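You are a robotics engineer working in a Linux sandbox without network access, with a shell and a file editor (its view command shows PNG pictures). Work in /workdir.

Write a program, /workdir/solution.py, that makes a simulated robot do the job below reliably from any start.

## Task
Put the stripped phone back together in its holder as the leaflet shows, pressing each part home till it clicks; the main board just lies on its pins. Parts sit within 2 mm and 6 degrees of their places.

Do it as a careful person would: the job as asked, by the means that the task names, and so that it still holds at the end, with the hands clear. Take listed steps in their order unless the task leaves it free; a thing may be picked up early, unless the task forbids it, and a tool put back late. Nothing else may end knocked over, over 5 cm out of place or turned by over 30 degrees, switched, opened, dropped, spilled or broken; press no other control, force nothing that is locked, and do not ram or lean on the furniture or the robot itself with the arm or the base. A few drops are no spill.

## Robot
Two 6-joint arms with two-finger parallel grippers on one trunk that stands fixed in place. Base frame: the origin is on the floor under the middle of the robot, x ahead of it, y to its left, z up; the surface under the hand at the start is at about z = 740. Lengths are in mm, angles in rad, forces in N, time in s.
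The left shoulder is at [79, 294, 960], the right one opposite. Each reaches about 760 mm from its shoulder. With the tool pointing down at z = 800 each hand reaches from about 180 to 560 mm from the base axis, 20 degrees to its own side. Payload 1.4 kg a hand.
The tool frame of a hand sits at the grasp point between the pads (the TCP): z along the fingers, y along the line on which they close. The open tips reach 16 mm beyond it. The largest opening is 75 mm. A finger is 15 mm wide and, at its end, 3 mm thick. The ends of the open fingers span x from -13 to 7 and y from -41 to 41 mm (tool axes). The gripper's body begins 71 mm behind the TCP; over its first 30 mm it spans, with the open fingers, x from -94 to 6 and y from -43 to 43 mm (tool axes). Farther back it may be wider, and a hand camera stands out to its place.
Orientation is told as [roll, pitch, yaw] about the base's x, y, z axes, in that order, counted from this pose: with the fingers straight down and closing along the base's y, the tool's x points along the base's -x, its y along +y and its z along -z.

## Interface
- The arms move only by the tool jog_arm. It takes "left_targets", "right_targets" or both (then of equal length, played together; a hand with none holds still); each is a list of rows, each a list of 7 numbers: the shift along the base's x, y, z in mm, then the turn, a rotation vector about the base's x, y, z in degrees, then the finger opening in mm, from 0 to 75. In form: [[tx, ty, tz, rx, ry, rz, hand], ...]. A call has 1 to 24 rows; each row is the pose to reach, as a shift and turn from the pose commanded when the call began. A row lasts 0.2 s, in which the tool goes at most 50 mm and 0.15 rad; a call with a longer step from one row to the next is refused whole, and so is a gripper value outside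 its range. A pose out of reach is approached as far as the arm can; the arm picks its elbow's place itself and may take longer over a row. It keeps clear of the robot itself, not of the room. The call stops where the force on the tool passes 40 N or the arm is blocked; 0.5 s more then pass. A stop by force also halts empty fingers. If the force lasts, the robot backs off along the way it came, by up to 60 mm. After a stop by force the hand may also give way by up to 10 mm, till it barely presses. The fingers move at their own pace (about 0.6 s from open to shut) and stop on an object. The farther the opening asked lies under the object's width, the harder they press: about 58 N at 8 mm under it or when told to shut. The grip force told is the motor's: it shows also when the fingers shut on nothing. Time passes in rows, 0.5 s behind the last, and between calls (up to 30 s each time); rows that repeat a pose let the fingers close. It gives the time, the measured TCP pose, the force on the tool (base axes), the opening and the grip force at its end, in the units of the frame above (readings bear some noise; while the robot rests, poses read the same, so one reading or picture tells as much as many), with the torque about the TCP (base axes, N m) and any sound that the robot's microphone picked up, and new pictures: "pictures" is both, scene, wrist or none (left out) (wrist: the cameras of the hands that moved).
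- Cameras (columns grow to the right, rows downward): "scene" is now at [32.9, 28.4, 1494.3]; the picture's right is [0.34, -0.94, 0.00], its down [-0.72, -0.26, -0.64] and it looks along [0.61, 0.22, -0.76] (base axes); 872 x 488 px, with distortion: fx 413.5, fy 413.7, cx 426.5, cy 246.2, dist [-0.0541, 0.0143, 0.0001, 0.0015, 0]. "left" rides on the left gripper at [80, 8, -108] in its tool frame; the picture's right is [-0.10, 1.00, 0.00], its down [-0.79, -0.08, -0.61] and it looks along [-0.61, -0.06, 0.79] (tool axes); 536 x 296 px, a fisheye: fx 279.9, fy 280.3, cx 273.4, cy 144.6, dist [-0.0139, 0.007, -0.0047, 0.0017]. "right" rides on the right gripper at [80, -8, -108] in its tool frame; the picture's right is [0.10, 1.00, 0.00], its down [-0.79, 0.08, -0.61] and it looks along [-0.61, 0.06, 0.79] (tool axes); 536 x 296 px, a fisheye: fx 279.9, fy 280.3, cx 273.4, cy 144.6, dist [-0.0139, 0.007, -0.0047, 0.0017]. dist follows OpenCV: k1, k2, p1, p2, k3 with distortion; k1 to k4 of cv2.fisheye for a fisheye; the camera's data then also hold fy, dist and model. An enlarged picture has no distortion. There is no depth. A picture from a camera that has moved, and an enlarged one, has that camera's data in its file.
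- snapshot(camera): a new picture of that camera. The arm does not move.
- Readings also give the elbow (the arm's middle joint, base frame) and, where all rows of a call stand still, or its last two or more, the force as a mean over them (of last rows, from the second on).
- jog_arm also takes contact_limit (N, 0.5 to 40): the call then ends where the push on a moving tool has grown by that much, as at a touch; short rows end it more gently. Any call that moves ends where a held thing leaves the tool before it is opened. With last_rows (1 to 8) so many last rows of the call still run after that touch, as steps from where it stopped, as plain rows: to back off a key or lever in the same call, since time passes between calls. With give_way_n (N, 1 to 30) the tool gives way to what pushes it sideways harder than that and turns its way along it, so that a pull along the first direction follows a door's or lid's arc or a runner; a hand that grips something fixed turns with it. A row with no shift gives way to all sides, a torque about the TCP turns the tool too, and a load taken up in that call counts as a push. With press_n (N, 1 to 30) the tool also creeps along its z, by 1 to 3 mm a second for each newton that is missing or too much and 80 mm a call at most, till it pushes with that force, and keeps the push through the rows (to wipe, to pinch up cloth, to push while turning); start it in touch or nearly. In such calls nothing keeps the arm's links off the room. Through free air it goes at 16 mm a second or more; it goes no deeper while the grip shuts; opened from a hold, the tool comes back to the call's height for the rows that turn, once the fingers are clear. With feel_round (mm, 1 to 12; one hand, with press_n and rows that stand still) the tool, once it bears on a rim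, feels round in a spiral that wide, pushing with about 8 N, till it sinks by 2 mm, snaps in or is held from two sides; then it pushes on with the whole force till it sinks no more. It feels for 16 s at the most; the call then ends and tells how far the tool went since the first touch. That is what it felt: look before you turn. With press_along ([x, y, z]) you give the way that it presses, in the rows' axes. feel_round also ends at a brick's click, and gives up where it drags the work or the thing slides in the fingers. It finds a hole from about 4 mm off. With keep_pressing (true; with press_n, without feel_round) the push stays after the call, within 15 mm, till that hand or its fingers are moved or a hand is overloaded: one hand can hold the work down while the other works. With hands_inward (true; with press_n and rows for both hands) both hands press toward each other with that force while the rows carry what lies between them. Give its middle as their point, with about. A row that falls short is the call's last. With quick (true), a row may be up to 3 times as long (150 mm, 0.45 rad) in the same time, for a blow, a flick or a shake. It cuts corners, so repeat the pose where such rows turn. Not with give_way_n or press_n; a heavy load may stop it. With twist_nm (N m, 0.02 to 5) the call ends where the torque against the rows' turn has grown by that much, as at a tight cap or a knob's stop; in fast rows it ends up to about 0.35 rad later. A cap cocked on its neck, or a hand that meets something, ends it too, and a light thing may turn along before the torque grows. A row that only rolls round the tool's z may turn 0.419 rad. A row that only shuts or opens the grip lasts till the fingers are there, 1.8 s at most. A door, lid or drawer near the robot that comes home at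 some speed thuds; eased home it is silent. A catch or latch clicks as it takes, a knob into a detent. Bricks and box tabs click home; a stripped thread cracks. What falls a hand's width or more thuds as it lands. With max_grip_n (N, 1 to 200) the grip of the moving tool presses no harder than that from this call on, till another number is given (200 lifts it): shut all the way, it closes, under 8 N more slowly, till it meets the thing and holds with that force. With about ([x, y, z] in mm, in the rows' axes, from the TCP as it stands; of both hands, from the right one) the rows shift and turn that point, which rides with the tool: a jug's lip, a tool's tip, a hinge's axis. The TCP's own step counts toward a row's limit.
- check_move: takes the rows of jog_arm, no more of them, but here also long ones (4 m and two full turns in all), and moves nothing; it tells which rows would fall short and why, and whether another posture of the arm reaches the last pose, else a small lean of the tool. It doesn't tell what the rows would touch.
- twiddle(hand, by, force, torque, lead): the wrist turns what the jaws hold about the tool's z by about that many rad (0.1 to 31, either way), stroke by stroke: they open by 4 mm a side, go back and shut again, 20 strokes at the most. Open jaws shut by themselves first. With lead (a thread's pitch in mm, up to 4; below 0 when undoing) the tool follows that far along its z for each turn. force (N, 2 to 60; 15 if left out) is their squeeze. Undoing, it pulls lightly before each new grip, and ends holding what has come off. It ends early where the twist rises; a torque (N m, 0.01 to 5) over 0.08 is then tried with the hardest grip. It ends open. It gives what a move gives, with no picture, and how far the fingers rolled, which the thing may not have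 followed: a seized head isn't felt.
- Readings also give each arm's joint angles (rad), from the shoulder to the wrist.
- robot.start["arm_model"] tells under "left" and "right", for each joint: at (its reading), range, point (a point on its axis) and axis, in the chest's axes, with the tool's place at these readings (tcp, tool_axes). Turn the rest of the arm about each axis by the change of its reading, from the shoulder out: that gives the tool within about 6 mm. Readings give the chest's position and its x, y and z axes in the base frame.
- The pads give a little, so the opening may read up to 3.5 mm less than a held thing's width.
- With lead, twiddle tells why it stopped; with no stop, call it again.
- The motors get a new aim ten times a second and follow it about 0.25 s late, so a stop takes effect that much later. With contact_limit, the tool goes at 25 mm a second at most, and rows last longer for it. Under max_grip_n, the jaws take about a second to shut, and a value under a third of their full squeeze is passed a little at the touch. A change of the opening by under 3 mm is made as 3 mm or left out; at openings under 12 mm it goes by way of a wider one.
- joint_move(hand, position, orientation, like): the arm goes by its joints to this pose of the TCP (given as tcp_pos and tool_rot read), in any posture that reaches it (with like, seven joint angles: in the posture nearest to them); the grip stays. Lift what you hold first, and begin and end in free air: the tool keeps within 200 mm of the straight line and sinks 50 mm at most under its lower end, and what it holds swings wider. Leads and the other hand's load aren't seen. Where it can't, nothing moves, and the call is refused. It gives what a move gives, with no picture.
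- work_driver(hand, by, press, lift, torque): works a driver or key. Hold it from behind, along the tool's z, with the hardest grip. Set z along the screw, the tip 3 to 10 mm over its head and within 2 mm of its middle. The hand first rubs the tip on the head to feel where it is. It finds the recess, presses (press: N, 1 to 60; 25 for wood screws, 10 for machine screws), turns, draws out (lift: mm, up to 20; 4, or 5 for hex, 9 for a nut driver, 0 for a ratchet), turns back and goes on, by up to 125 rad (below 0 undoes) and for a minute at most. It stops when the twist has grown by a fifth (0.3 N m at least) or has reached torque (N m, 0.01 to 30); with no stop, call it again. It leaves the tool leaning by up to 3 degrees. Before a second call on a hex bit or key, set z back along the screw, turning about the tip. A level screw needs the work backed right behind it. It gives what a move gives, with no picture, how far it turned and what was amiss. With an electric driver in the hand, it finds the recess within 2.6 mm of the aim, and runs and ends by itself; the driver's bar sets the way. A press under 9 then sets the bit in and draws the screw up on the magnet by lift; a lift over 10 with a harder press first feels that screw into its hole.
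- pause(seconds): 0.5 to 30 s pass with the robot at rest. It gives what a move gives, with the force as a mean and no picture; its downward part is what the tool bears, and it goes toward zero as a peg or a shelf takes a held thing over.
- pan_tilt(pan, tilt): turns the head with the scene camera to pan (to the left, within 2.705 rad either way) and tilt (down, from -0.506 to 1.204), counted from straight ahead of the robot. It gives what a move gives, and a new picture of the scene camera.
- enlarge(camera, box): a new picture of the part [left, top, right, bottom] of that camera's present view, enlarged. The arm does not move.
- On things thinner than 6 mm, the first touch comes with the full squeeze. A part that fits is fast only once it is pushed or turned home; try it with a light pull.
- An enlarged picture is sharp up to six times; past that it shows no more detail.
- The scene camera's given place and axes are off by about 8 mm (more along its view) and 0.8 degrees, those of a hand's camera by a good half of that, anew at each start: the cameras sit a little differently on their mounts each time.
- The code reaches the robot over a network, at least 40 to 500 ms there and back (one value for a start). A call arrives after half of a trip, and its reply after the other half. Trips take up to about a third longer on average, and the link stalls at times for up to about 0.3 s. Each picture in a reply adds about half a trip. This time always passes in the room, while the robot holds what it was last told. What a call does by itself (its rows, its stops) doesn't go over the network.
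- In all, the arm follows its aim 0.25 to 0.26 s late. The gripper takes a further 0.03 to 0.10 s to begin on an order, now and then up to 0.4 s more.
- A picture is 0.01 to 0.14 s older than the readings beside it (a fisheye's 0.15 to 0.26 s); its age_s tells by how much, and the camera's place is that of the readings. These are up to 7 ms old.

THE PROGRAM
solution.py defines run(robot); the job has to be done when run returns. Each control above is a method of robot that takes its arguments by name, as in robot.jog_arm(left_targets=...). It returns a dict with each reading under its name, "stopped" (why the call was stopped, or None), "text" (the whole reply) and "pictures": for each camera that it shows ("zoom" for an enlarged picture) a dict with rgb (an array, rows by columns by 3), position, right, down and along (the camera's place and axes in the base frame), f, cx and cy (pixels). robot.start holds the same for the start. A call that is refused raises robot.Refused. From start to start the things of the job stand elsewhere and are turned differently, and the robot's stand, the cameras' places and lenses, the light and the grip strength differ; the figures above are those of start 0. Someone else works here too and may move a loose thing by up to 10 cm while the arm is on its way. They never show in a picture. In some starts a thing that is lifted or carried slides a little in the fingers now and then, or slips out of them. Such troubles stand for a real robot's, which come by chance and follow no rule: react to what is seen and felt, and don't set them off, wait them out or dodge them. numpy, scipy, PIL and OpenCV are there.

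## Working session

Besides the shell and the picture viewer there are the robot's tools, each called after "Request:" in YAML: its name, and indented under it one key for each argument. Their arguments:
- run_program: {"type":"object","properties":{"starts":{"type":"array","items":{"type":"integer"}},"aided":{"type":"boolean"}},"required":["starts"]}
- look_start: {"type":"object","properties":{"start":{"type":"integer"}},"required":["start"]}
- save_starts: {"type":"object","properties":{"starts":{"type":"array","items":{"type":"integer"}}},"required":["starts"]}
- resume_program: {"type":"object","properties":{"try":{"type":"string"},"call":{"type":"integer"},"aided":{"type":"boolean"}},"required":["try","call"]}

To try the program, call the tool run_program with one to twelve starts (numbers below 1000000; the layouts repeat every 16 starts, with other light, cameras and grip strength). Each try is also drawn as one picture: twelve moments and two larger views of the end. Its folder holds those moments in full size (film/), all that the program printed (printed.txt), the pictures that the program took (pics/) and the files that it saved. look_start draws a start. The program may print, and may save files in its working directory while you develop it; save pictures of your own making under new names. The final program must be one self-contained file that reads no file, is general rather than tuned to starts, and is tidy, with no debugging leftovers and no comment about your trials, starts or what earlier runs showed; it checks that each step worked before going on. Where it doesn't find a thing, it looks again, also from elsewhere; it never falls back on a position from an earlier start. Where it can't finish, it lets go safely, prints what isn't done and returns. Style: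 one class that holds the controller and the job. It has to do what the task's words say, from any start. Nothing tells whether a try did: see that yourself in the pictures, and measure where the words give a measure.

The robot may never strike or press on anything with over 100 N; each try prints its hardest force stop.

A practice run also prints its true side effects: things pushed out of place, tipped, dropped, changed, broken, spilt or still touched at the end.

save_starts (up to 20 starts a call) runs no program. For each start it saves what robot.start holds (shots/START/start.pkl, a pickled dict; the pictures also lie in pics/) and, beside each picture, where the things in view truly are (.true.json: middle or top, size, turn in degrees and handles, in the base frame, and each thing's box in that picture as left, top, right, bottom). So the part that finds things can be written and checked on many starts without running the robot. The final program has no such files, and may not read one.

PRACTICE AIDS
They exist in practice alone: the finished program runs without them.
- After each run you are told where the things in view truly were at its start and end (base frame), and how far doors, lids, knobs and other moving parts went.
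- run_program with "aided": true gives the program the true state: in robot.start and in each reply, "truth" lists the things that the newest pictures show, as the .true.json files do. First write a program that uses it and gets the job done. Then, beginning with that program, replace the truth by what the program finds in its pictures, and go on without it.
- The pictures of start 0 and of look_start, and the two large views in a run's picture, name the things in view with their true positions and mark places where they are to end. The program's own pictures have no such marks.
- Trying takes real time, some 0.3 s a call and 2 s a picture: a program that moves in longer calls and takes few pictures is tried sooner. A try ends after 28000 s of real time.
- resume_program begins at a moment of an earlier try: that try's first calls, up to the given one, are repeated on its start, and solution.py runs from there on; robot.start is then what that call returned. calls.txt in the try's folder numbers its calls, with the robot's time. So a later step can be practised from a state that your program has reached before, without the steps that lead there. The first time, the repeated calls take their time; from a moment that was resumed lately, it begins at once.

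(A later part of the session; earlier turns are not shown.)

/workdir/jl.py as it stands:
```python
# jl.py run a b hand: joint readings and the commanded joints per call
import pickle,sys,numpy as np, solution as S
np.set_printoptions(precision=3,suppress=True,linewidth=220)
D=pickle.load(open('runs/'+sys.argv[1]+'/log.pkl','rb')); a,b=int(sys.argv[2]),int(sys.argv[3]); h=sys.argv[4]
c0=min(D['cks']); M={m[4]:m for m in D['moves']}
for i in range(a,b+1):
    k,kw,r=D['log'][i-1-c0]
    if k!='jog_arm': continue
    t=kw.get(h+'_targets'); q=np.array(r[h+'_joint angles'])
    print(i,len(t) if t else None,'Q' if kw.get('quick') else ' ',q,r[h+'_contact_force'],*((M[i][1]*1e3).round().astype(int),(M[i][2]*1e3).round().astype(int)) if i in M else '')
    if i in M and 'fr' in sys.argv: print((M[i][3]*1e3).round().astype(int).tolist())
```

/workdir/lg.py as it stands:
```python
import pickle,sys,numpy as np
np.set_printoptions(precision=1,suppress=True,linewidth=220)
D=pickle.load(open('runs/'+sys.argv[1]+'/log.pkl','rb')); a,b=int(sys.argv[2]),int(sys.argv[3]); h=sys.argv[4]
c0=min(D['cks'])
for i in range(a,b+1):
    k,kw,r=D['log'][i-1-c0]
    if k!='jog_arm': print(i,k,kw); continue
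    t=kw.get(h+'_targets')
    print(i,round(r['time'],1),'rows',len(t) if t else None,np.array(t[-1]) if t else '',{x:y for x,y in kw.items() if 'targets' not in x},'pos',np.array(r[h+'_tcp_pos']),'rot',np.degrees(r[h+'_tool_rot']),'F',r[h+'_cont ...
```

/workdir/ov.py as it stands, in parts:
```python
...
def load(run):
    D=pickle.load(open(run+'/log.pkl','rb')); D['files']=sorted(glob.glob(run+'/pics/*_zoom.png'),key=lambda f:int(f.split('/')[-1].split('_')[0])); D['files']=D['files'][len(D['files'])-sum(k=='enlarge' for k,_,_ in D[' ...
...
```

```bash
cd /workdir && cat > rx.py <<'EOF'
# relax statistics: joint change in 1-row calls by elbow angle
import pickle,sys,glob,numpy as np
np.set_printoptions(precision=1,suppress=True,linewidth=220)
for d in sorted(glob.glob('runs/'+sys.argv[1]+'_start*')):
    try: D=pickle.load(open(d+'/log.pkl','rb'))
    except Exception: continue
    L=D['log']
    for h in ('left','right'):
        R=[]
        for i in range(1,len(L)):
            k,kw,r=L[i]
            t=kw.get(h+'_targets')
            if k=='jog_arm' and t and len(t)==1:
                j=i-1
                while h+'_joint angles' not in L[j][2]: j-=1
                q0=np.array(L[j][2][h+'_joint angles']); q=np.array(r[h+'_joint angles']); F=np.array(r[h+'_contact_force'])
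                rad=F[0]*np.cos(q[0])+F[1]*np.sin(q[0])
                R.append((i+1,q0[3],(q-q0)[3]*1e3,rad))
        R=np.array(R)
        if len(R)<3: continue
        s=''
        for lo,hi in ((0,.6),(.6,.75),(.75,.9),(.9,1.1),(1.1,2)):
            m=(R[:,1]>lo)&(R[:,1]<=hi)
            s+=' | %3d dq %5.1f±%4.1f F %4.1f±%3.1f'%(m.sum(),R[m,2].mean(),R[m,2].std(),R[m,3].mean(),R[m,3].std()) if m.any() else ' | '+' '*28
        print(d[-2:],h[0],s)
EOF
python3 rx.py 026; python3 rx.py 024
```

```text
44 l  |   3 dq  -9.3±10.5 F -0.2±0.9 |                              |  26 dq   0.4± 3.8 F -0.2±1.4 |  10 dq   0.7± 3.8 F  0.2±1.3 |  24 dq  -0.1± 1.3 F  0.4±1.5
44 r  |                              |                              |  16 dq   0.8± 2.9 F  0.8±4.2 |  14 dq  -0.6± 1.3 F -0.3±2.1 |  10 dq   0.6± 0.9 F -0.2±0.9
45 l  |                              |   6 dq  -1.2± 3.6 F  3.2±2.5 |  36 dq   0.5± 1.8 F -0.3±1.4 |  15 dq  -0.2± 0.5 F  0.1±1.1 |  13 dq  -0.2± 0.5 F -0.1±0.5
45 r  |                              |                              |  20 dq   0.5± 2.5 F -0.8±3.0 |  12 dq  -0.5± 1.1 F  0.5±1.4 |  15 dq   0.3± 1.7 F  0.2±1.5
46 l  |                              |   4 dq  -2.5± 2.3 F -0.2±3.7 |   4 dq   1.0± 1.7 F -0.5±1.7 |   3 dq   1.3± 0.9 F  2.6±1.2 |   1 dq   0.0± 0.0 F  0.6±0.0
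46 r  |   2 dq -18.0±17.0 F -11.1±0.8 |  22 dq   0.2± 7.5 F  0.5±6.2 |  52 dq  -0.2± 4.7 F -0.3±4.7 |  30 dq   0.6± 2.1 F  0.4±3.9 | 109 dq   0.1± 1.6 F  0.9±2.1
47 l  |                              |                              |  26 dq  -0.2± 1.2 F  0.2±0.9 |  29 dq  -0.2± 1.3 F  0.0±0.9 |  30 dq   0.1± 1.7 F  0.2±1.2
47 r  |                              |                              |  30 dq  -0.3± 2.2 F  0.7±3.7 |  21 dq   0.2± 1.2 F -0.4±3.8 |  14 dq   0.0± 0.4 F -0.0±1.6
48 l  |                              |   2 dq   3.5± 3.5 F  0.6±0.8 |  17 dq  -0.8± 2.3 F -0.6±0.8 |   8 dq  -0.3± 1.5 F  0.2±1.4 |  13 dq  -0.1± 0.8 F -0.6±0.9
48 r  |                              |                              |  18 dq   0.4± 1.1 F  1.2±2.5 |  16 dq   0.3± 1.9 F  1.0±2.0 |  18 dq   0.1± 0.6 F  0.7±2.2
49 l  |                              |                              |  25 dq  -0.1± 3.9 F -0.5±1.3 |  15 dq   0.3± 3.0 F -0.1±1.3 |  26 dq  -0.1± 0.5 F -0.2±1.4
49 r  |                              |   2 dq   5.0± 2.0 F -1.6±4.7 |  59 dq   0.1± 2.4 F -0.3±3.1 |  15 dq   5.1± 5.0 F  5.0±3.3 |  23 dq   2.0± 4.1 F  2.1±3.2
50 l  |                              |   2 dq   4.0± 4.0 F  1.1±0.5 |   3 dq   0.7± 2.5 F -1.8±1.2 |  32 dq   0.9± 1.5 F  0.4±1.4 |   8 dq   0.1± 1.3 F -0.5±2.1
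50 r  |   5 dq -45.2±22.2 F -5.2±2.7 |   9 dq  -8.4±13.7 F -6.0±4.5 |  22 dq   1.1±10.2 F -1.6±4.6 |  48 dq   8.5±11.8 F  2.7±6.2 | 531 dq  10.9± 8.4 F  4.6±2.0
51 l  |                              |                              |  40 dq   0.5± 2.4 F  0.2±1.1 |  32 dq   1.0± 2.6 F  0.6±1.0 |  10 dq   0.1± 0.3 F  0.3±1.3
51 r  |                              |                              |  12 dq  -0.6± 2.3 F  0.5±5.0 |  22 dq   0.2± 2.1 F -0.9±3.3 |   8 dq   0.3± 0.7 F -1.1±2.5
16 l  |                              |                              |  13 dq   0.2± 2.6 F -0.2±1.0 |  67 dq  -0.0± 1.5 F  0.4±1.6 |  11 dq   0.0± 0.9 F -0.4±0.9
16 r  |                              |                              |  14 dq   0.8± 3.4 F -0.1±5.0 |  18 dq  -0.3± 1.2 F -0.4±2.2 |  10 dq  -0.2± 0.6 F -1.8±1.6
17 l  |                              |                              |   2 dq  -1.5± 0.5 F  0.2±3.8 |   1 dq   0.0± 0.0 F -0.5±0.0 |  16 dq   0.1± 1.4 F  0.3±1.0
17 r  |                              |                              |   2 dq  -0.5± 1.5 F -1.0±0.5 |   1 dq  -4.0± 0.0 F -3.5±0.0 |  17 dq   0.3± 0.7 F -0.5±1.1
20 l  |                              |                              |  21 dq  -0.3± 2.0 F -0.4±0.9 |  13 dq  -0.2± 0.4 F -0.1±0.7 |  16 dq  -0.1± 0.8 F -0.4±0.9
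20 r  |                              |                              |  19 dq  -0.4± 1.1 F  0.6±2.1 |  21 dq   0.1± 0.9 F -0.0±1.7 |  27 dq  -0.1± 0.9 F  0.3±1.2
24 l  |                              |                              |   3 dq  -1.0± 1.4 F -0.3±0.7 |   1 dq   0.0± 0.0 F  1.6±0.0 |  16 dq   0.1± 0.6 F -0.2±1.2
24 r  |                              |                              |   3 dq   0.3± 0.5 F -0.1±0.4 |   1 dq  -4.0± 0.0 F -2.2±0.0 |  20 dq   0.2± 0.8 F -0.3±1.7
26 l  |                              |                              |  16 dq  -0.3± 1.0 F -0.5±1.0 |  43 dq   0.0± 0.5 F  0.0±1.0 |  16 dq   0.3± 0.7 F  0.2±0.6
26 r  |                              |   6 dq   2.8± 2.3 F -0.4±3.5 | 102 dq   0.9± 4.5 F -0.3±3.0 |  16 dq  -0.5± 2.4 F -0.1±2.9 |  53 dq   0.2± 1.7 F  0.3±1.6
29 l  |                              |                              |   3 dq   0.3± 0.5 F  0.7±1.1 |  10 dq   0.1± 0.7 F  0.0±0.7 |  22 dq   0.3± 0.9 F -0.2±0.9
29 r  |                              |                              |   7 dq  -0.9± 1.7 F -2.4±3.7 |  13 dq  -0.1± 1.5 F -0.5±1.8 |  62 dq  -0.2± 1.1 F -1.3±2.4
30 l  |                              |                              |   4 dq   1.0± 1.7 F -0.1±1.0 |   5 dq   0.0± 0.0 F -0.3±0.4 |   1 dq   0.0± 0.0 F  1.5±0.0
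30 r  |                              |   2 dq   0.5± 2.5 F  5.9±0.6 |  47 dq  -0.1± 2.2 F -0.3±2.3 |  35 dq  -0.3± 2.2 F -0.6±2.3 |  42 dq  -0.2± 1.2 F -0.0±1.3
31 l  |                              |   1 dq   0.0± 0.0 F -0.9±0.0 |  31 dq   0.0± 1.4 F -0.0±1.2 |   8 dq   0.3± 2.6 F  1.6±0.9 |  14 dq   0.1± 0.9 F -0.6±0.8
31 r  |                              |                              | 101 dq   1.0± 3.1 F  1.9±4.1 |  21 dq   0.3± 2.8 F  0.5±2.8 |  36 dq   0.3± 1.2 F  0.7±1.8
```

```bash
cd /workdir && cat > ry.py <<'EOF'
# relax time series for one run/hand
import pickle,sys,glob,numpy as np
np.set_printoptions(precision=1,suppress=True,linewidth=220)
D=pickle.load(open('runs/'+sys.argv[1]+'/log.pkl','rb')); h=sys.argv[2]; a,b=int(sys.argv[3]),int(sys.argv[4])
L=D['log']
for i in range(1,len(L)):
    k,kw,r=L[i]
    t=kw.get(h+'_targets')
    if not a<=i+1<=b: continue
    if k=='joint_move' or r.get('stopped') or 'reach' in r.get('text',''): print(i+1,k,r.get('stopped'), 'REACH' if 'reach' in r['text'] else '')
    if k=='jog_arm' and t and len(t)==1:
        j=i-1
        while h+'_joint angles' not in L[j][2]: j-=1
        q0=np.array(L[j][2][h+'_joint angles']); q=np.array(r[h+'_joint angles']); F=np.array(r[h+'_contact_force'])
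        print(i+1,'%.2f'%q0[3],((q-q0)*1e3).round().astype(int),F,r[h+'_torque'],r[h+'_opening'])
EOF
python3 ry.py 026_start50 right 1 420 | cut -c1-150
```

```text
22 1.17 [ 0  0  0  0  0  0 -2] [-1.9  0.2  0.5] [0.0, -0.02, -0.01] 66.1
25 0.89 [2 0 0 0 0 0 0] [-1.1  0.3  0.3] [0.03, -0.03, -0.03] 75.1
28 0.91 [-1  1  0  0  0 -2  1] [ 1.  -0.2 -0.8] [0.01, -0.01, 0.0] 75.1
31 1.12 [ 0  1  0 -2  2  0  0] [-1.9 -2.1 -0.8] [0.04, -0.03, 0.0] 75.1
34 1.11 [-2  0  0  0  0  2  0] [-0.1  0.8  0.1] [0.0, 0.01, 0.01] 46.1
37 1.11 [ 0  0  0  0  0  0 -2] [-3.6 -1.8  0.3] [0.01, -0.03, -0.01] 46.1
38 1.11 [0 0 0 0 0 0 0] [-1.8 -0.5 -0.9] [0.01, -0.02, 0.0] 46.1
41 1.11 [0 2 0 0 0 0 0] [ 0.   0.4 -0.5] [0.0, 0.01, -0.03] 46.1
45 0.79 [ 2 -2  0  2 -2  0  0] [4.3 2.1 0.7] [-0.02, 0.04, 0.0] 19.1
53 0.85 [0 1 0 0 2 1 0] [-7.  -4.4 -0.4] [0.05, -0.06, 0.01] 19.1
57 0.85 [-2  0  0  0  0  0  0] [-5.4 -2.6 -1.6] [0.01, -0.03, 0.05] 19.1
59 0.83 [-2  0  0 -5  5  0  0] [1.5 0.9 2.2] [0.04, -0.02, -0.05] 19.1
61 0.83 [ 0  0  0 -2  0  0  0] [-2.1 -0.4  1.3] [0.06, -0.05, 0.02] 19.1
64 0.83 [-2  2  0  1  2  0  0] [-1.9 -1.3  0.4] [0.0, 0.0, -0.05] 60.0
65 0.83 [ 2  0  0  2 -2  0  0] [2.7 2.2 0.2] [-0.01, 0.03, -0.01] 60.0
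69 0.84 [0 0 0 0 0 0 0] [2.2 2.3 0.2] [0.04, 0.03, -0.01] 11.6
76 1.79 [ 0  1  0  0  0  0 -2] [-1.3  1.3  0.8] [-0.01, -0.02, -0.03] 11.6
175 jog_arm stopped in row 5 (left hand): the arm was blocked (hand on something outside); the commanded pose is now the measured one 
191 jog_arm stopped in row 4 (left hand): the arm was blocked (hand on something outside); the commanded pose is now the measured one 
199 jog_arm stopped in row 5 (left hand): the arm was blocked (hand on something outside); the commanded pose is now the measured one 
204 0.73 [0 0 0 0 2 0 0] [-4.  -3.5 -0.1] [-0.03, 0.04, 0.04] 25.5
210 0.70 [  0   4   0 -38  10   2   1] [-9.4 -6.   0.2] [0.03, -0.02, 0.06] 25.5
214 0.71 [-2  0  0  0  0  2  0] [-5.2 -3.4  0.3] [0.0, 0.0, 0.01] 25.5
215 0.71 [ 0  0  0 -1  0  0  0] [-5.3 -3.3 -0.5] [-0.03, 0.01, 0.03] 25.5
228 0.74 [ 0  0  0 -4  0  0  0] [-6.4 -3.6  0.1] [0.03, -0.02, 0.05] 25.5
229 0.74 [  0   2   0 -28   7  -1   0] [-10.8  -5.7  -0.1] [0.05, -0.05, 0.04] 25.5
231 0.73 [ 2  0  0 -9  2  2  2] [-4.8 -3.7 -0.1] [0.02, 0.02, 0.0] 25.5
233 0.74 [ 2 -2  0  0  3  0  0] [-3.5 -2.4 -0.5] [0.04, -0.01, 0.03] 25.5
234 0.74 [ 2  0  0  4 -1  0  0] [4.3 1.7 0.8] [0.0, 0.04, 0.07] 25.5
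245 0.78 [ 2 -1  0  2 -2  0  2] [ 2.   1.4 -0.1] [-0.01, 0.07, 0.05] 25.5
249 0.81 [ 0  1  0  0 -1  0  0] [1.8 1.4 0. ] [0.01, 0.05, 0.04] 17.1
252 0.81 [  0   0   0 -18   7   2   4] [-7.  -5.1 -1.1] [0.04, -0.05, 0.05] 17.1
258 0.59 [ 0  0  0 -5 -2  0  0] [-2.2 -1.9  0.4] [0.02, 0.03, 0.08] 17.1
259 0.59 [ -2   6   0 -38  12   0   0] [-9.  -4.8  0.2] [0.06, -0.01, 0.02] 17.1
262 0.41 [  0  11   0 -63  15   0   0] [-4.7 -3.8  1.2] [0.08, -0.02, 0.01] 17.1
264 0.35 [  0   2   0 -55   5   0   2] [-2.5 -2.5  2. ] [0.06, -0.06, 0.05] 17.1
267 0.35 [  0   9   0 -65   7   0   0] [-2.7 -2.   2.2] [0.08, -0.05, 0.06] 17.1
270 jog_arm stopped in row 2 (right hand): the force on the tool passed its limit at 40 N (the readings are from after the stop); the commanded pose i
272 0.81 [ 2 -1  0  0 -2  0  0] [0.6 0.3 0. ] [0.03, -0.02, 0.02] 17.1
276 0.82 [ 0  0  0 -1  1  0  0] [-2.  -2.1  0. ] [0.02, -0.03, 0.02] 17.1
280 1.26 [ 2  2  0 -2 12  7  0] [-0.7 -0.2  0. ] [0.05, 0.03, 0.0] 17.1
282 1.26 [0 0 0 0 0 2 0] [ 0.2 -0.2  1.5] [0.05, 0.03, 0.03] 17.1
284 1.26 [ 0 -1  0  0  0  0  0] [1.4 0.2 1.4] [0.06, 0.06, 0.02] 17.1
288 1.40 [4 0 0 1 0 5 0] [ 1.9 -0.2  0.1] [0.07, 0.03, 0.01] 24.1
291 1.40 [ 0  0  0  2  0  4 -2] [ 1.4 -0.6  0.4] [0.05, 0.01, 0.05] 24.1
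292 1.40 [0 0 0 0 0 0 0] [ 1.8 -0.1  0.2] [0.03, -0.03, 0.01] 24.1
295 1.41 [ 0  0  0  0  0  2 -3] [ 1.  -0.6  0.4] [0.02, 0.03, -0.05] 24.1
297 1.41 [0 0 0 0 0 7 0] [-0.1 -1.   0.2] [0.04, -0.05, -0.02] 24.1
298 1.41 [1 0 0 2 0 4 0] [ 1.2 -0.3  1.3] [0.03, 0.06, -0.03] 24.1
300 1.41 [0 0 0 0 0 3 0] [-2.9 -1.   1.2] [0.08, -0.07, 0.0] 24.1
301 1.41 [ 1 -1  0  0  0  4  0] [-1.1 -0.6  0.3] [0.05, -0.01, 0.01] 24.1
307 1.00 [0 0 0 0 0 0 0] [-2.2 -0.8 -0.6] [-0.01, -0.05, -0.02] 17.1
311 1.00 [-2  0  0  0  0  0  0] [1.5 1.2 0.8] [0.02, -0.05, -0.03] 17.1
324 1.02 [2 0 0 0 0 0 0] [-0.7 -0.2 -0.9] [0.03, -0.08, 0.0] 17.1
326 1.02 [0 0 0 0 0 0 2] [-4.3 -1.2 -0.1] [0.03, -0.08, -0.03] 17.1
328 1.01 [ 0 -2  0  0  0  0  0] [0.1 0.1 2. ] [0.06, -0.01, -0.03] 17.1
330 1.01 [ 0  0  0 -2  0  0  0] [-2.1 -0.7  1.7] [0.02, -0.05, -0.03] 17.1
333 1.01 [-2  2  0 -2  2  0  0] [-3.7 -1.6  1.1] [0.04, -0.05, 0.01] 60.0
340 1.01 [ 0  2  0 -2  0 -1  0] [ 0.1 -0.6  0.3] [0.01, -0.07, 0.01] 11.9
347 0.80 [2 0 0 7 0 2 0] [1.6 1.  1.1] [0.02, 0.09, 0.0] 40.9
351 0.86 [-1  0  0  0  0  0  0] [-1.3 -0.6  0.3] [0.02, -0.02, -0.09] 40.9
355 0.94 [ 2 -4  0 27 -9  6  2] [4.4 2.4 0.7] [0.01, 0.08, 0.06] 14.2
359 1.02 [ 5 -3  0  5 -3  6  0] [8.3 4.7 4.8] [0.03, 0.12, 0.05] 14.2
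361 1.03 [ 5 -4  0  6 -5  7  0] [7.3 4.2 4.9] [-0.01, 0.11, 0.04] 14.2
363 1.04 [ 6 -6  0  9 -9  4  0] [8.3 5.2 4. ] [0.0, 0.09, 0.04] 14.2
365 1.06 [ 4 -2  0  3 -3  7  0] [7.5 4.9 3.8] [0.02, 0.11, 0.02] 14.2
367 1.08 [ 3 -5  0 11 -8  7  2] [7.6 4.8 4. ] [-0.01, 0.1, 0.01] 14.2
369 1.10 [ 5 -4  0  8 -7  5  2] [7.7 4.1 5.1] [-0.04, 0.08, 0.06] 14.2
370 1.11 [ 4 -3  0  7 -7  9  0] [7.  5.4 4.2] [-0.03, 0.08, 0.04] 14.2
371 1.11 [ 3 -2  0  4 -4 10  0] [7.4 4.1 4.8] [-0.04, 0.11, 0.04] 14.2
373 1.13 [ 5 -4  0  7 -7  5  0] [6.8 2.8 4.5] [-0.01, 0.14, 0.04] 14.2
374 1.13 [ 4 -3  0  7 -5  7  0] [6.9 4.7 3.9] [-0.04, 0.12, 0.06] 14.2
375 1.14 [ 1 -2  0  3 -4  3  0] [7.5 4.2 4.3] [-0.04, 0.11, 0.03] 14.2
376 1.14 [ 2 -2  0  4 -3  7  0] [7.2 4.6 4. ] [0.0, 0.12, 0.05] 14.2
377 1.15 [ 4 -2  0  5 -7  9  0] [6.3 3.7 4.3] [-0.03, 0.06, 0.04] 14.2
378 1.15 [  5  -7   0  12 -11  12   0] [6.7 3.6 4.1] [0.01, 0.11, 0.03] 14.2
379 1.16 [ 3  0  0  2 -1 13  0] [6.2 5.  4.8] [-0.01, 0.09, 0.03] 14.2
380 1.17 [ 6  0  0  2 -2 10  0] [7.  3.7 4.1] [0.04, 0.11, 0.03] 14.2
382 0.94 [  3  -2   0  28 -16   5   0] [8.  4.8 3.1] [0.05, 0.04, 0.03] 14.2
398 1.19 [ 4 -2  0 16 -7  9  0] [3.8 1.7 0.8] [0.03, 0.06, 0.05] 14.2
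400 1.21 [ 3  0  0 16 -3  9  0] [4.8 1.6 0.8] [0.02, 0.09, 0.08] 14.2
402 1.21 [  1  -1   0  22 -13   9   0] [4.4 2.6 0.2] [-0.02, 0.11, -0.01] 14.2
405 1.20 [ 3  0  0 14 -7  9 -2] [4.6 1.6 0.1] [0.0, 0.07, 0.04] 14.2
407 1.19 [ 4 -2  0 19 -7  7  0] [3.9 2.6 0.5] [0.02, 0.07, 0.05] 14.2
412 0.99 [  2  -8   0  21 -19   3   0] [8.4 3.5 3.4] [0.0, 0.1, 0.05] 14.2
413 1.02 [  2 -14   0  28 -24   7   0] [7.8 3.6 2.7] [0.0, 0.09, -0.02] 14.2
414 1.04 [  5 -13   0  22 -21   9   0] [7.4 3.7 3.6] [0.03, 0.13, 0.03] 14.2
415 1.07 [  2 -12   0  27 -23   7   0] [7.7 2.7 3.8] [0.01, 0.11, 0.02] 14.2
416 1.09 [  3  -9   0  19 -17  10   0] [7.7 3.8 2.9] [-0.01, 0.14, 0.04] 14.2
417 1.11 [  4  -8   0  19 -19  11   0] [7.5 3.8 3.5] [0.02, 0.14, 0.06] 14.2
418 1.13 [  5  -9   0  19 -18  12   0] [7.  3.8 3.1] [-0.06, 0.1, 0.03] 14.2
419 1.15 [  7  -5   0  12 -12  16   0] [8.1 3.3 4. ] [-0.01, 0.12, 0.04] 14.2
420 1.16 [ 2 -2  0  4 -4  7  0] [6.1 1.5 2.2] [0.05, 0.11, 0.02] 14.2
```

```bash
cd /workdir && cat > tx.py <<'EOF'
import pickle,sys,re
D=pickle.load(open('runs/'+sys.argv[1]+'/log.pkl','rb'))
for i in map(int,sys.argv[2:]):
    k,kw,r=D['log'][i-1]
    print(i,k,{a:(len(b) if 'targets' in a else b) for a,b in kw.items()}); print('   ',r['text'][:700].replace('\n',' | '))
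EOF
python3 tx.py 026_start50 202 203 207 208 209 352 353 354 355; python3 lg.py 026_start50 345 358 right | cut -c1-250; python3 jl.py 026_start50 345 358 right
```

```text
202 jog_arm {'right_targets': 24}
    time: 279.6 | left_tcp_pos: [296.6, 388.1, 973.1] | left_tool_rot: [0.024, -0.047, -0.004] | left_contact_force: [-0.2, -0.5, 1.5] | left_torque: [0.04, 0.03, 0.01] | left_opening: 12.2 | left_gripper_force: 0.0 | left_joint angles: [-0.298, 0.037, 0.0, 1.808, 1.244, 1.58, -0.302] | left_elbow: [89.1, 309.0, 1223.9] | right_tcp_pos: [579.6, -8.2, 809.6] | right_tool_rot: [0.021, -0.562, 0.009] | right_contact_force: [-11.5, -8.1, -1.0] | right_torque: [0.01, 0.08, 0.1] | right_opening: 25.5 | right_gripper_force: 0.0 | right_joint angles: [0.552, 1.168, 0.0, 0.744, 0.726, 1.831, 0.468] | right_elbow: [284.0, -161.8, 1064.0] | right joints allow a turn about the tool's z of: [1.571, -2.618] | chest position: [0.0, 0.0, 960.1] | c
203 jog_arm {'right_targets': 2}
    time: 280.5 | left_tcp_pos: [296.6, 388.1, 973.0] | left_tool_rot: [0.024, -0.045, -0.003] | left_contact_force: [-0.4, -0.8, 1.1] | left_torque: [0.0, 0.02, 0.02] | left_opening: 12.2 | left_gripper_force: 0.0 | left_joint angles: [-0.298, 0.038, 0.0, 1.808, 1.244, 1.58, -0.302] | left_elbow: [89.1, 309.0, 1223.9] | right_tcp_pos: [582.9, -7.5, 814.1] | right_tool_rot: [0.026, -0.576, -0.001] | right_contact_force: [-0.8, -1.1, -0.5] | right_torque: [0.03, 0.03, 0.09] | right_opening: 25.5 | right_gripper_force: 0.1 | right_joint angles: [0.55, 1.168, 0.0, 0.731, 0.724, 1.838, 0.475] | right_elbow: [284.0, -162.9, 1064.2] | right joints allow a turn about the tool's z of: [1.571, -2.618] | chest position: [0.0, 0.0, 960.1] | ch
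207 jog_arm {'right_targets': 5}
    time: 283.8 | left_tcp_pos: [296.5, 388.1, 972.8] | left_tool_rot: [0.022, -0.045, -0.003] | left_contact_force: [-0.5, 0.9, 0.9] | left_torque: [0.0, 0.0, 0.02] | left_opening: 12.2 | left_gripper_force: 0.0 | left_joint angles: [-0.298, 0.038, 0.0, 1.81, 1.244, 1.58, -0.302] | left_elbow: [89.1, 309.0, 1223.9] | right_tcp_pos: [582.6, -6.8, 816.4] | right_tool_rot: [-0.031, -0.56, 0.229] | right_contact_force: [-3.7, -2.5, 0.0] | right_torque: [0.05, -0.02, -0.04] | right_opening: 25.5 | right_gripper_force: 0.1 | right_joint angles: [0.546, 1.169, 0.0, 0.717, 0.726, 1.768, 0.272] | right_elbow: [285.1, -163.1, 1063.1] | right joints allow a turn about the tool's z of: [1.745, -2.269] | chest position: [0.0, 0.0, 960.1] | ches
208 jog_arm {'right_targets': 4}
    time: 285.2 | left_tcp_pos: [296.4, 388.0, 972.7] | left_tool_rot: [0.022, -0.045, -0.003] | left_contact_force: [-0.6, -0.2, 2.2] | left_torque: [-0.01, 0.01, 0.03] | left_opening: 12.2 | left_gripper_force: 0.1 | left_joint angles: [-0.298, 0.038, 0.0, 1.81, 1.244, 1.58, -0.302] | left_elbow: [89.1, 309.0, 1223.9] | right_tcp_pos: [585.9, -3.5, 824.0] | right_tool_rot: [-0.038, -0.567, 0.328] | right_contact_force: [-9.1, -6.6, 0.3] | right_torque: [0.08, -0.07, -0.05] | right_opening: 25.5 | right_gripper_force: 0.2 | right_joint angles: [0.543, 1.173, 0.0, 0.684, 0.737, 1.723, 0.183] | right_elbow: [286.1, -164.2, 1062.0] | right joints allow a turn about the tool's z of: [1.92, -2.269] | chest position: [0.0, 0.0, 960.1] | 
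209 jog_arm {'right_targets': 4}
    time: 286.5 | left_tcp_pos: [296.4, 388.0, 972.6] | left_tool_rot: [0.022, -0.045, -0.003] | left_contact_force: [-0.1, -0.6, 0.9] | left_torque: [0.04, -0.01, 0.03] | left_opening: 12.2 | left_gripper_force: 0.1 | left_joint angles: [-0.298, 0.038, 0.0, 1.81, 1.244, 1.58, -0.302] | left_elbow: [89.1, 309.0, 1223.9] | right_tcp_pos: [583.0, -8.3, 817.5] | right_tool_rot: [-0.026, -0.541, 0.35] | right_contact_force: [-3.2, -2.5, 0.0] | right_torque: [-0.05, -0.03, -0.04] | right_opening: 25.5 | right_gripper_force: 0.0 | right_joint angles: [0.531, 1.171, 0.0, 0.705, 0.735, 1.689, 0.154] | right_elbow: [286.8, -167.0, 1062.9] | right joints allow a turn about the tool's z of: [1.92, -2.269] | chest position: [0.0, 0.0, 960.1] | 
352 jog_arm {'right_targets': 5, 'max_grip_n': 7}
    time: 463.3 | left_tcp_pos: [295.5, 387.9, 969.9] | left_tool_rot: [0.019, -0.035, -0.003] | left_contact_force: [-0.3, -0.9, -0.7] | left_mean force: [-0.04, 0.0, 0.07] | left_torque: [0.01, 0.01, 0.0] | left_opening: 12.2 | left_gripper_force: 0.1 | left_joint angles: [-0.3, 0.044, 0.0, 1.815, 1.243, 1.58, -0.302] | left_elbow: [89.9, 308.9, 1224.2] | right_tcp_pos: [536.9, -136.7, 771.2] | right_tool_rot: [-0.007, -0.166, 0.359] | right_contact_force: [-2.9, -2.3, -0.4] | right_mean force: [-1.17, -0.53, 0.44] | right_torque: [-0.02, 0.0, 0.02] | right_opening: 14.5 | right_gripper_force: 7.5 | right_joint angles: [0.333, 1.15, 0.0, 0.869, 0.956, 1.573, -0.026] | right_elbow: [306.9, -215.2, 1067.8] | right joints allow a tur
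353 jog_arm {'right_targets': 3, 'max_grip_n': 22}
    time: 464.5 | left_tcp_pos: [295.5, 387.9, 969.9] | left_tool_rot: [0.019, -0.035, -0.003] | left_contact_force: [-0.1, 0.5, -0.6] | left_mean force: [-0.26, 0.11, 0.31] | left_torque: [0.03, 0.0, 0.0] | left_opening: 12.2 | left_gripper_force: 0.1 | left_joint angles: [-0.3, 0.044, 0.0, 1.815, 1.243, 1.58, -0.302] | left_elbow: [89.9, 308.9, 1224.2] | right_tcp_pos: [536.8, -136.3, 771.2] | right_tool_rot: [-0.007, -0.166, 0.361] | right_contact_force: [-4.0, -1.9, 0.7] | right_mean force: [-3.67, -1.39, 0.42] | right_torque: [0.02, 0.01, 0.0] | right_opening: 14.2 | right_gripper_force: 18.3 | right_joint angles: [0.333, 1.15, 0.0, 0.869, 0.956, 1.573, -0.026] | right_elbow: [307.1, -213.8, 1067.9] | right joints allow a turn 
354 jog_arm {'right_targets': 16}
    time: 468.4 | left_tcp_pos: [295.5, 387.9, 969.9] | left_tool_rot: [0.019, -0.035, -0.003] | left_contact_force: [-0.6, -0.1, 0.0] | left_torque: [0.04, 0.0, 0.04] | left_opening: 12.2 | left_gripper_force: 0.1 | left_joint angles: [-0.3, 0.044, 0.0, 1.815, 1.243, 1.58, -0.302] | left_elbow: [89.9, 308.9, 1224.2] | right_tcp_pos: [477.1, -27.3, 805.9] | right_tool_rot: [-0.005, -0.183, 1.567] | right_contact_force: [-8.2, -5.0, -0.9] | right_torque: [0.01, -0.04, -0.03] | right_opening: 14.2 | right_gripper_force: 18.7 | right_joint angles: [0.6, 1.044, 0.0, 0.935, 1.054, 1.422, -0.958] | right_elbow: [264.9, -160.0, 1093.0] | right joints allow a turn about the tool's z of: [3.142, -1.047] | chest position: [0.0, 0.0, 960.1] | 
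355 jog_arm {'right_targets': 1}
    time: 469.1 | left_tcp_pos: [295.5, 387.9, 969.9] | left_tool_rot: [0.019, -0.035, -0.003] | left_contact_force: [0.6, 0.1, 0.2] | left_torque: [-0.01, -0.02, -0.03] | left_opening: 12.2 | left_gripper_force: 0.1 | left_joint angles: [-0.3, 0.044, 0.0, 1.815, 1.243, 1.58, -0.302] | left_elbow: [89.9, 308.9, 1224.2] | right_tcp_pos: [472.6, -30.2, 800.4] | right_tool_rot: [0.005, -0.171, 1.565] | right_contact_force: [4.4, 2.4, 0.7] | right_torque: [0.01, 0.08, 0.06] | right_opening: 14.2 | right_gripper_force: 18.4 | right_joint angles: [0.602, 1.04, 0.0, 0.962, 1.045, 1.428, -0.956] | right_elbow: [264.0, -159.1, 1094.0] | right joints allow a turn about the tool's z of: [3.142, -1.047] | chest position: [0.0, 0.0, 960.1] | che
345 452.0 rows 4 [ 1.7  0.8  8.3  0.4 -0.7 -0.1 12. ] {} pos [582.2  -9.3 816.8] rot [  1.7 -39.   -4.3] F [-5.2, -2.2, -1.2] open 11.9 0.1   real 2.6
346 455.7 rows 12 [ -39.3 -123.8  -31.6   -5.6   28.    25.8   41. ] {} pos [ 543.1 -134.   787.3] rot [  0.3 -10.4  22.4] F [-1.5, -0.2, 0.3] open 40.9 0.1   real 3.0
347 456.6 rows 1 [-2.  -1.7 -4.3 -0.9  0.6  0.1 41. ] {} pos [ 541.7 -134.3  786. ] rot [  0.3 -10.1  22.4] F [1.6, 1.0, 1.1] open 40.9 0.0   real 0.9
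348 enlarge {'camera': 'right', 'box': [238, 58, 328, 148]}
349 458.2 rows 4 [ -5.5  -1.1 -13.9  -0.2   0.8  -1.4  41. ] {} pos [ 535.8 -135.4  773.5] rot [ 0.4 -9.3 21.4] F [-0.2, -0.2, 1.1] open 40.9 0.1   real 1.6
350 459.2 rows 2 [-1.8 -0.3  0.1 -0.1  0.3  0.4 41. ] {'quick': True} pos [ 539.1 -135.5  773.3] rot [ -0.3 -10.   20.6] F [-0.6, 0.2, 0.8] open 40.9 0.0   real 1.0
351 460.0 rows 1 [ 3.3 -0.1 -0.2 -0.4 -0.9 -0.9 41. ] {} pos [ 539.  -136.   773.2] rot [-0.3 -9.9 20.6] F [-1.3, -0.6, 0.3] open 40.9 0.1   real 0.8
352 463.3 rows 5 [ 0.  0.  0. -0.  0. -0.  0.] {'max_grip_n': 7} pos [ 536.9 -136.7  771.2] rot [-0.4 -9.5 20.6] F [-2.9, -2.3, -0.4] open 14.5 7.5   real 3.8
353 464.5 rows 3 [ 0.  0.  0. -0.  0. -0.  0.] {'max_grip_n': 22} pos [ 536.8 -136.3  771.2] rot [-0.4 -9.5 20.7] F [-4.0, -1.9, 0.7] open 14.2 18.3   real 1.9
354 468.4 rows 16 [-58.  109.8  36.4   1.4  -0.5  69.1   0. ] {} pos [477.1 -27.3 805.9] rot [ -0.3 -10.5  89.8] F [-8.2, -5.0, -0.9] open 14.2 18.7   real 4.8
355 469.1 rows 1 [-4.  -1.6 -3.8 -0.9 -0.4  0.1  0. ] {} pos [472.6 -30.2 800.4] rot [ 0.3 -9.8 89.7] F [4.4, 2.4, 0.7] open 14.2 18.4   real 1.3
356 enlarge {'camera': 'right', 'box': [209, 54, 333, 179]}
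357 470.7 rows 2 [-4.5 -2.9 -5.5 -0.7  0.6 -0.   0. ] {'quick': True} pos [473.5 -29.7 797.6] rot [ -0.5 -10.2  90.4] F [7.7, 3.5, 1.9] open 14.2 18.3   real 2.3
358 472.2 rows 4 [ 3.8 -0.8 -0.2  2.2 -0.3  1.2  0. ] {} pos [474.7 -31.  797.4] rot [ -0.5 -11.   91.2] F [7.8, 5.4, 3.9] open 14.2 19.2   real 2.8
345 4   [0.572 1.056 0.    0.972 0.524 1.934 0.525] [-5.2, -2.2, -1.2]
346 12   [ 0.33   1.152  0.     0.801  1.007  1.553 -0.059] [-1.5, -0.2, 0.3]
347 1   [ 0.332  1.152  0.     0.808  1.007  1.555 -0.059] [1.6, 1.0, 1.1]
349 4   [ 0.332  1.15   0.     0.86   0.969  1.557 -0.042] [-0.2, -0.2, 1.1]
350 2 Q [ 0.333  1.15   0.     0.86   0.956  1.571 -0.026] [-0.6, 0.2, 0.8] [ 0  0  0 -9  5 13] [  1   0   0 -13  14  16]
351 1   [ 0.332  1.15   0.     0.86   0.956  1.571 -0.026] [-1.3, -0.6, 0.3]
352 5   [ 0.333  1.15   0.     0.869  0.956  1.573 -0.026] [-2.9, -2.3, -0.4]
353 3   [ 0.333  1.15   0.     0.869  0.956  1.573 -0.026] [-4.0, -1.9, 0.7]
354 16   [ 0.6    1.044  0.     0.935  1.054  1.422 -0.958] [-8.2, -5.0, -0.9]
355 1   [ 0.602  1.04   0.     0.962  1.045  1.428 -0.956] [4.4, 2.4, 0.7]
357 2 Q [ 0.604  1.028  0.     0.997  1.009  1.428 -0.965] [7.7, 3.5, 1.9] [-12   0   0 -11 -22  -9] [  2 -12  35 -36   0  -9]
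358 4   [ 0.597  1.019  0.     1.016  0.993  1.415 -0.984] [7.8, 5.4, 3.9]
```

```bash
cd /workdir && python3 - <<'EOF'
import pickle,glob,re,collections
C=collections.Counter()
for d in sorted(glob.glob('runs/02[46]_start*')):
    try: D=pickle.load(open(d+'/log.pkl','rb'))
    except Exception: continue
    for i,(k,kw,r) in enumerate(D['log']):
        if k in('jog_arm','joint_move'):
            first=r['text'].split('\n')[0]
            C[re.sub(r'[-\d.]+','#',first)[:260]]+=1
for k,v in C.most_common(): print(v,k)
EOF
```

```text
8037 time: #
```

```bash
cd /workdir && python3 - <<'EOF'
import pickle,glob,re,collections
C=collections.Counter(); ex={}
for d in sorted(glob.glob('runs/02[46]_start*')):
    try: D=pickle.load(open(d+'/log.pkl','rb'))
    except Exception: continue
    for i,(k,kw,r) in enumerate(D['log']):
        if k in('jog_arm','joint_move'):
            for l in r['text'].split('\n'):
                key=re.sub(r'[-\d.]+','#',l)[:200]
                C[key]+=1; ex.setdefault(key,[]).append((d[-10:],i+1))
for k,v in C.most_common(): print(v,k, ex[k][:6] if v<60 else '')
D=pickle.load(open('runs/026_start50/log.pkl','rb'))
print(D['log'][353][2]['text'])
import numpy as np
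np.set_printoptions(precision=2,suppress=True,linewidth=200)
print(np.array(D['log'][353][1]['right_targets']))
print(np.array(D['log'][201][1]['right_targets']))
print(np.array(D['log'][202][1]['right_targets']))
EOF
```

```text
8037 time: # 
8037 left_tcp_pos: [#, #, #] 
8037 left_tool_rot: [#, #, #] 
8037 left_contact_force: [#, #, #] 
8037 left_torque: [#, #, #] 
8037 left_opening: # 
8037 left_gripper_force: # 
8037 left_joint angles: [#, #, #, #, #, #, #] 
8037 left_elbow: [#, #, #] 
8037 right_tcp_pos: [#, #, #] 
8037 right_tool_rot: [#, #, #] 
8037 right_contact_force: [#, #, #] 
8037 right_torque: [#, #, #] 
8037 right_opening: # 
8037 right_gripper_force: # 
8037 right_joint angles: [#, #, #, #, #, #, #] 
8037 right_elbow: [#, #, #] 
8037 chest position: [#, #, #] 
8037 chest axes: [[#, #, #], [#, #, #], [#, #, #]] 
8037 head pan, tilt: [#, #] 
5238 right joints allow a turn about the tool's z of: [#, #] 
2799 left joints allow a turn about the tool's z of: [#, #] 
945 stops so far: #, the hardest at # N 
817 left_mean force: [#, #, #] 
817 right_mean force: [#, #, #] 
92 stops so far: # 
89 heard: snap 
4 stopped in row # (right hand): the held thing left the tool; the commanded pose is now the measured one [('24_start17', 61), ('24_start24', 83), ('24_start31', 830), ('26_start46', 819)]
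3 stopped in row # (left hand): the arm was blocked (hand on something outside); the commanded pose is now the measured one [('26_start50', 175), ('26_start50', 191), ('26_start50', 199)]
2 stopped in row # (right hand): the force on the tool passed its limit at # N (the readings are from after the stop); the commanded pose is now the measured one [('24_start17', 157), ('26_start50', 270)]
1 stopped in row # (left hand): the held thing left the tool; the commanded pose is now the measured one [('26_start49', 422)]
time: 468.4
left_tcp_pos: [295.5, 387.9, 969.9]
left_tool_rot: [0.019, -0.035, -0.003]
left_contact_force: [-0.6, -0.1, 0.0]
left_torque: [0.04, 0.0, 0.04]
left_opening: 12.2
left_gripper_force: 0.1
left_joint angles: [-0.3, 0.044, 0.0, 1.815, 1.243, 1.58, -0.302]
left_elbow: [89.9, 308.9, 1224.2]
right_tcp_pos: [477.1, -27.3, 805.9]
right_tool_rot: [-0.005, -0.183, 1.567]
right_contact_force: [-8.2, -5.0, -0.9]
right_torque: [0.01, -0.04, -0.03]
right_opening: 14.2
right_gripper_force: 18.7
right_joint angles: [0.6, 1.044, 0.0, 0.935, 1.054, 1.422, -0.958]
right_elbow: [264.9, -160.0, 1093.0]
right joints allow a turn about the tool's z of: [3.142, -1.047]
chest position: [0.0, 0.0, 960.1]
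chest axes: [[1.0, 0.0, 0.0], [0.0, 1.0, 0.0], [0.0, 0.0, 1.0]]
head pan, tilt: [0.002, 0.97]
stops so far: 4, the hardest at 40 N
[[  9.61   3.33  29.04   1.11  -3.2    0.     0.  ]
 [ 17.58   6.08  58.64   2.21  -6.4   -0.     0.  ]
 [ 10.45  16.59  58.68   1.78  -5.78   6.93   0.  ]
 [  3.44  27.02  58.69   1.42  -5.23  13.86   0.  ]
 [ -3.48  37.44  58.69   1.14  -4.74  20.79   0.  ]
 [-10.33  47.89  58.67   0.94  -4.31  27.71   0.  ]
 [-17.17  58.42  58.64   0.82  -3.95  34.63   0.  ]
 [-24.03  69.08  58.61   0.77  -3.66  41.55   0.  ]
 [-30.96  79.88  58.58   0.8   -3.44  48.45   0.  ]
 [-38.02  90.85  58.56   0.92  -3.29  55.35   0.  ]
 [-45.27 102.    58.55   1.12  -3.23  62.23   0.  ]
 [-52.77 113.34  58.55   1.4   -3.25  69.09   0.  ]
 [-58.04 109.78  36.36   1.43  -0.46  69.08   0.  ]
 [-69.37 108.05  22.64   2.39   2.28  70.28   0.  ]
 [-69.37 108.05  22.64   2.39   2.28  70.28   0.  ]
 [-58.04 109.78  36.36   1.43  -0.46  69.08   0.  ]]
[[  34.58    7.85   -4.11   -1.49   -1.83    0.28   26.  ]
 [  68.94   19.94   -9.83   -2.74   -3.85    0.53   26.  ]
 [ 102.52   36.27  -17.1    -3.75   -6.03    0.73   26.  ]
 [ 134.75   56.74  -25.87   -4.48   -8.35    0.9    26.  ]
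 [ 150.18   68.49  -30.8    -4.74   -9.55    0.97   26.  ]
 [ 165.06   81.21  -36.07   -4.93  -10.78    1.03   26.  ]
 [ 179.34   94.88  -41.67   -5.05  -12.03    1.08   26.  ]
 [ 192.93  109.45  -47.61   -5.09  -13.3     1.12   26.  ]
 [ 205.79  124.88  -53.85   -5.06  -14.58    1.15   26.  ]
 [ 217.85  141.14  -60.39   -4.95  -15.88    1.18   26.  ]
 [ 229.06  158.17  -67.22   -4.77  -17.18    1.19   26.  ]
 [ 239.36  175.92  -74.32   -4.5   -18.49    1.19   26.  ]
 [ 248.71  194.33  -81.67   -4.16  -19.79    1.18   26.  ]
 [ 257.06  213.35  -89.27   -3.74  -21.09    1.16   26.  ]
 [ 264.37  232.91  -97.09   -3.24  -22.39    1.14   26.  ]
 [ 270.61  252.96 -105.11   -2.66  -23.67    1.1    26.  ]
 [ 275.73  273.41 -113.33   -2.01  -24.94    1.05   26.  ]
 [ 279.72  294.21 -121.71   -1.28  -26.19    0.99   26.  ]
 [ 282.54  315.28 -130.26   -0.47  -27.42    0.92   26.  ]
 [ 284.19  336.56 -138.93    0.42  -28.62    0.85   26.  ]
 [ 286.24  358.87 -139.76    1.77  -30.49    0.66   26.  ]
 [ 287.14  381.4  -140.39    3.23  -32.3     0.46   26.  ]
 [ 283.88  379.4  -156.62    2.42  -30.93    0.66   26.  ]
 [ 285.28  381.74 -166.54    2.01  -31.2     0.25   26.  ]]
[[ 0.    0.    0.    0.    0.    0.   26.  ]
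 [-1.4  -2.34  9.92  0.27  0.27  0.5  26.  ]]
```

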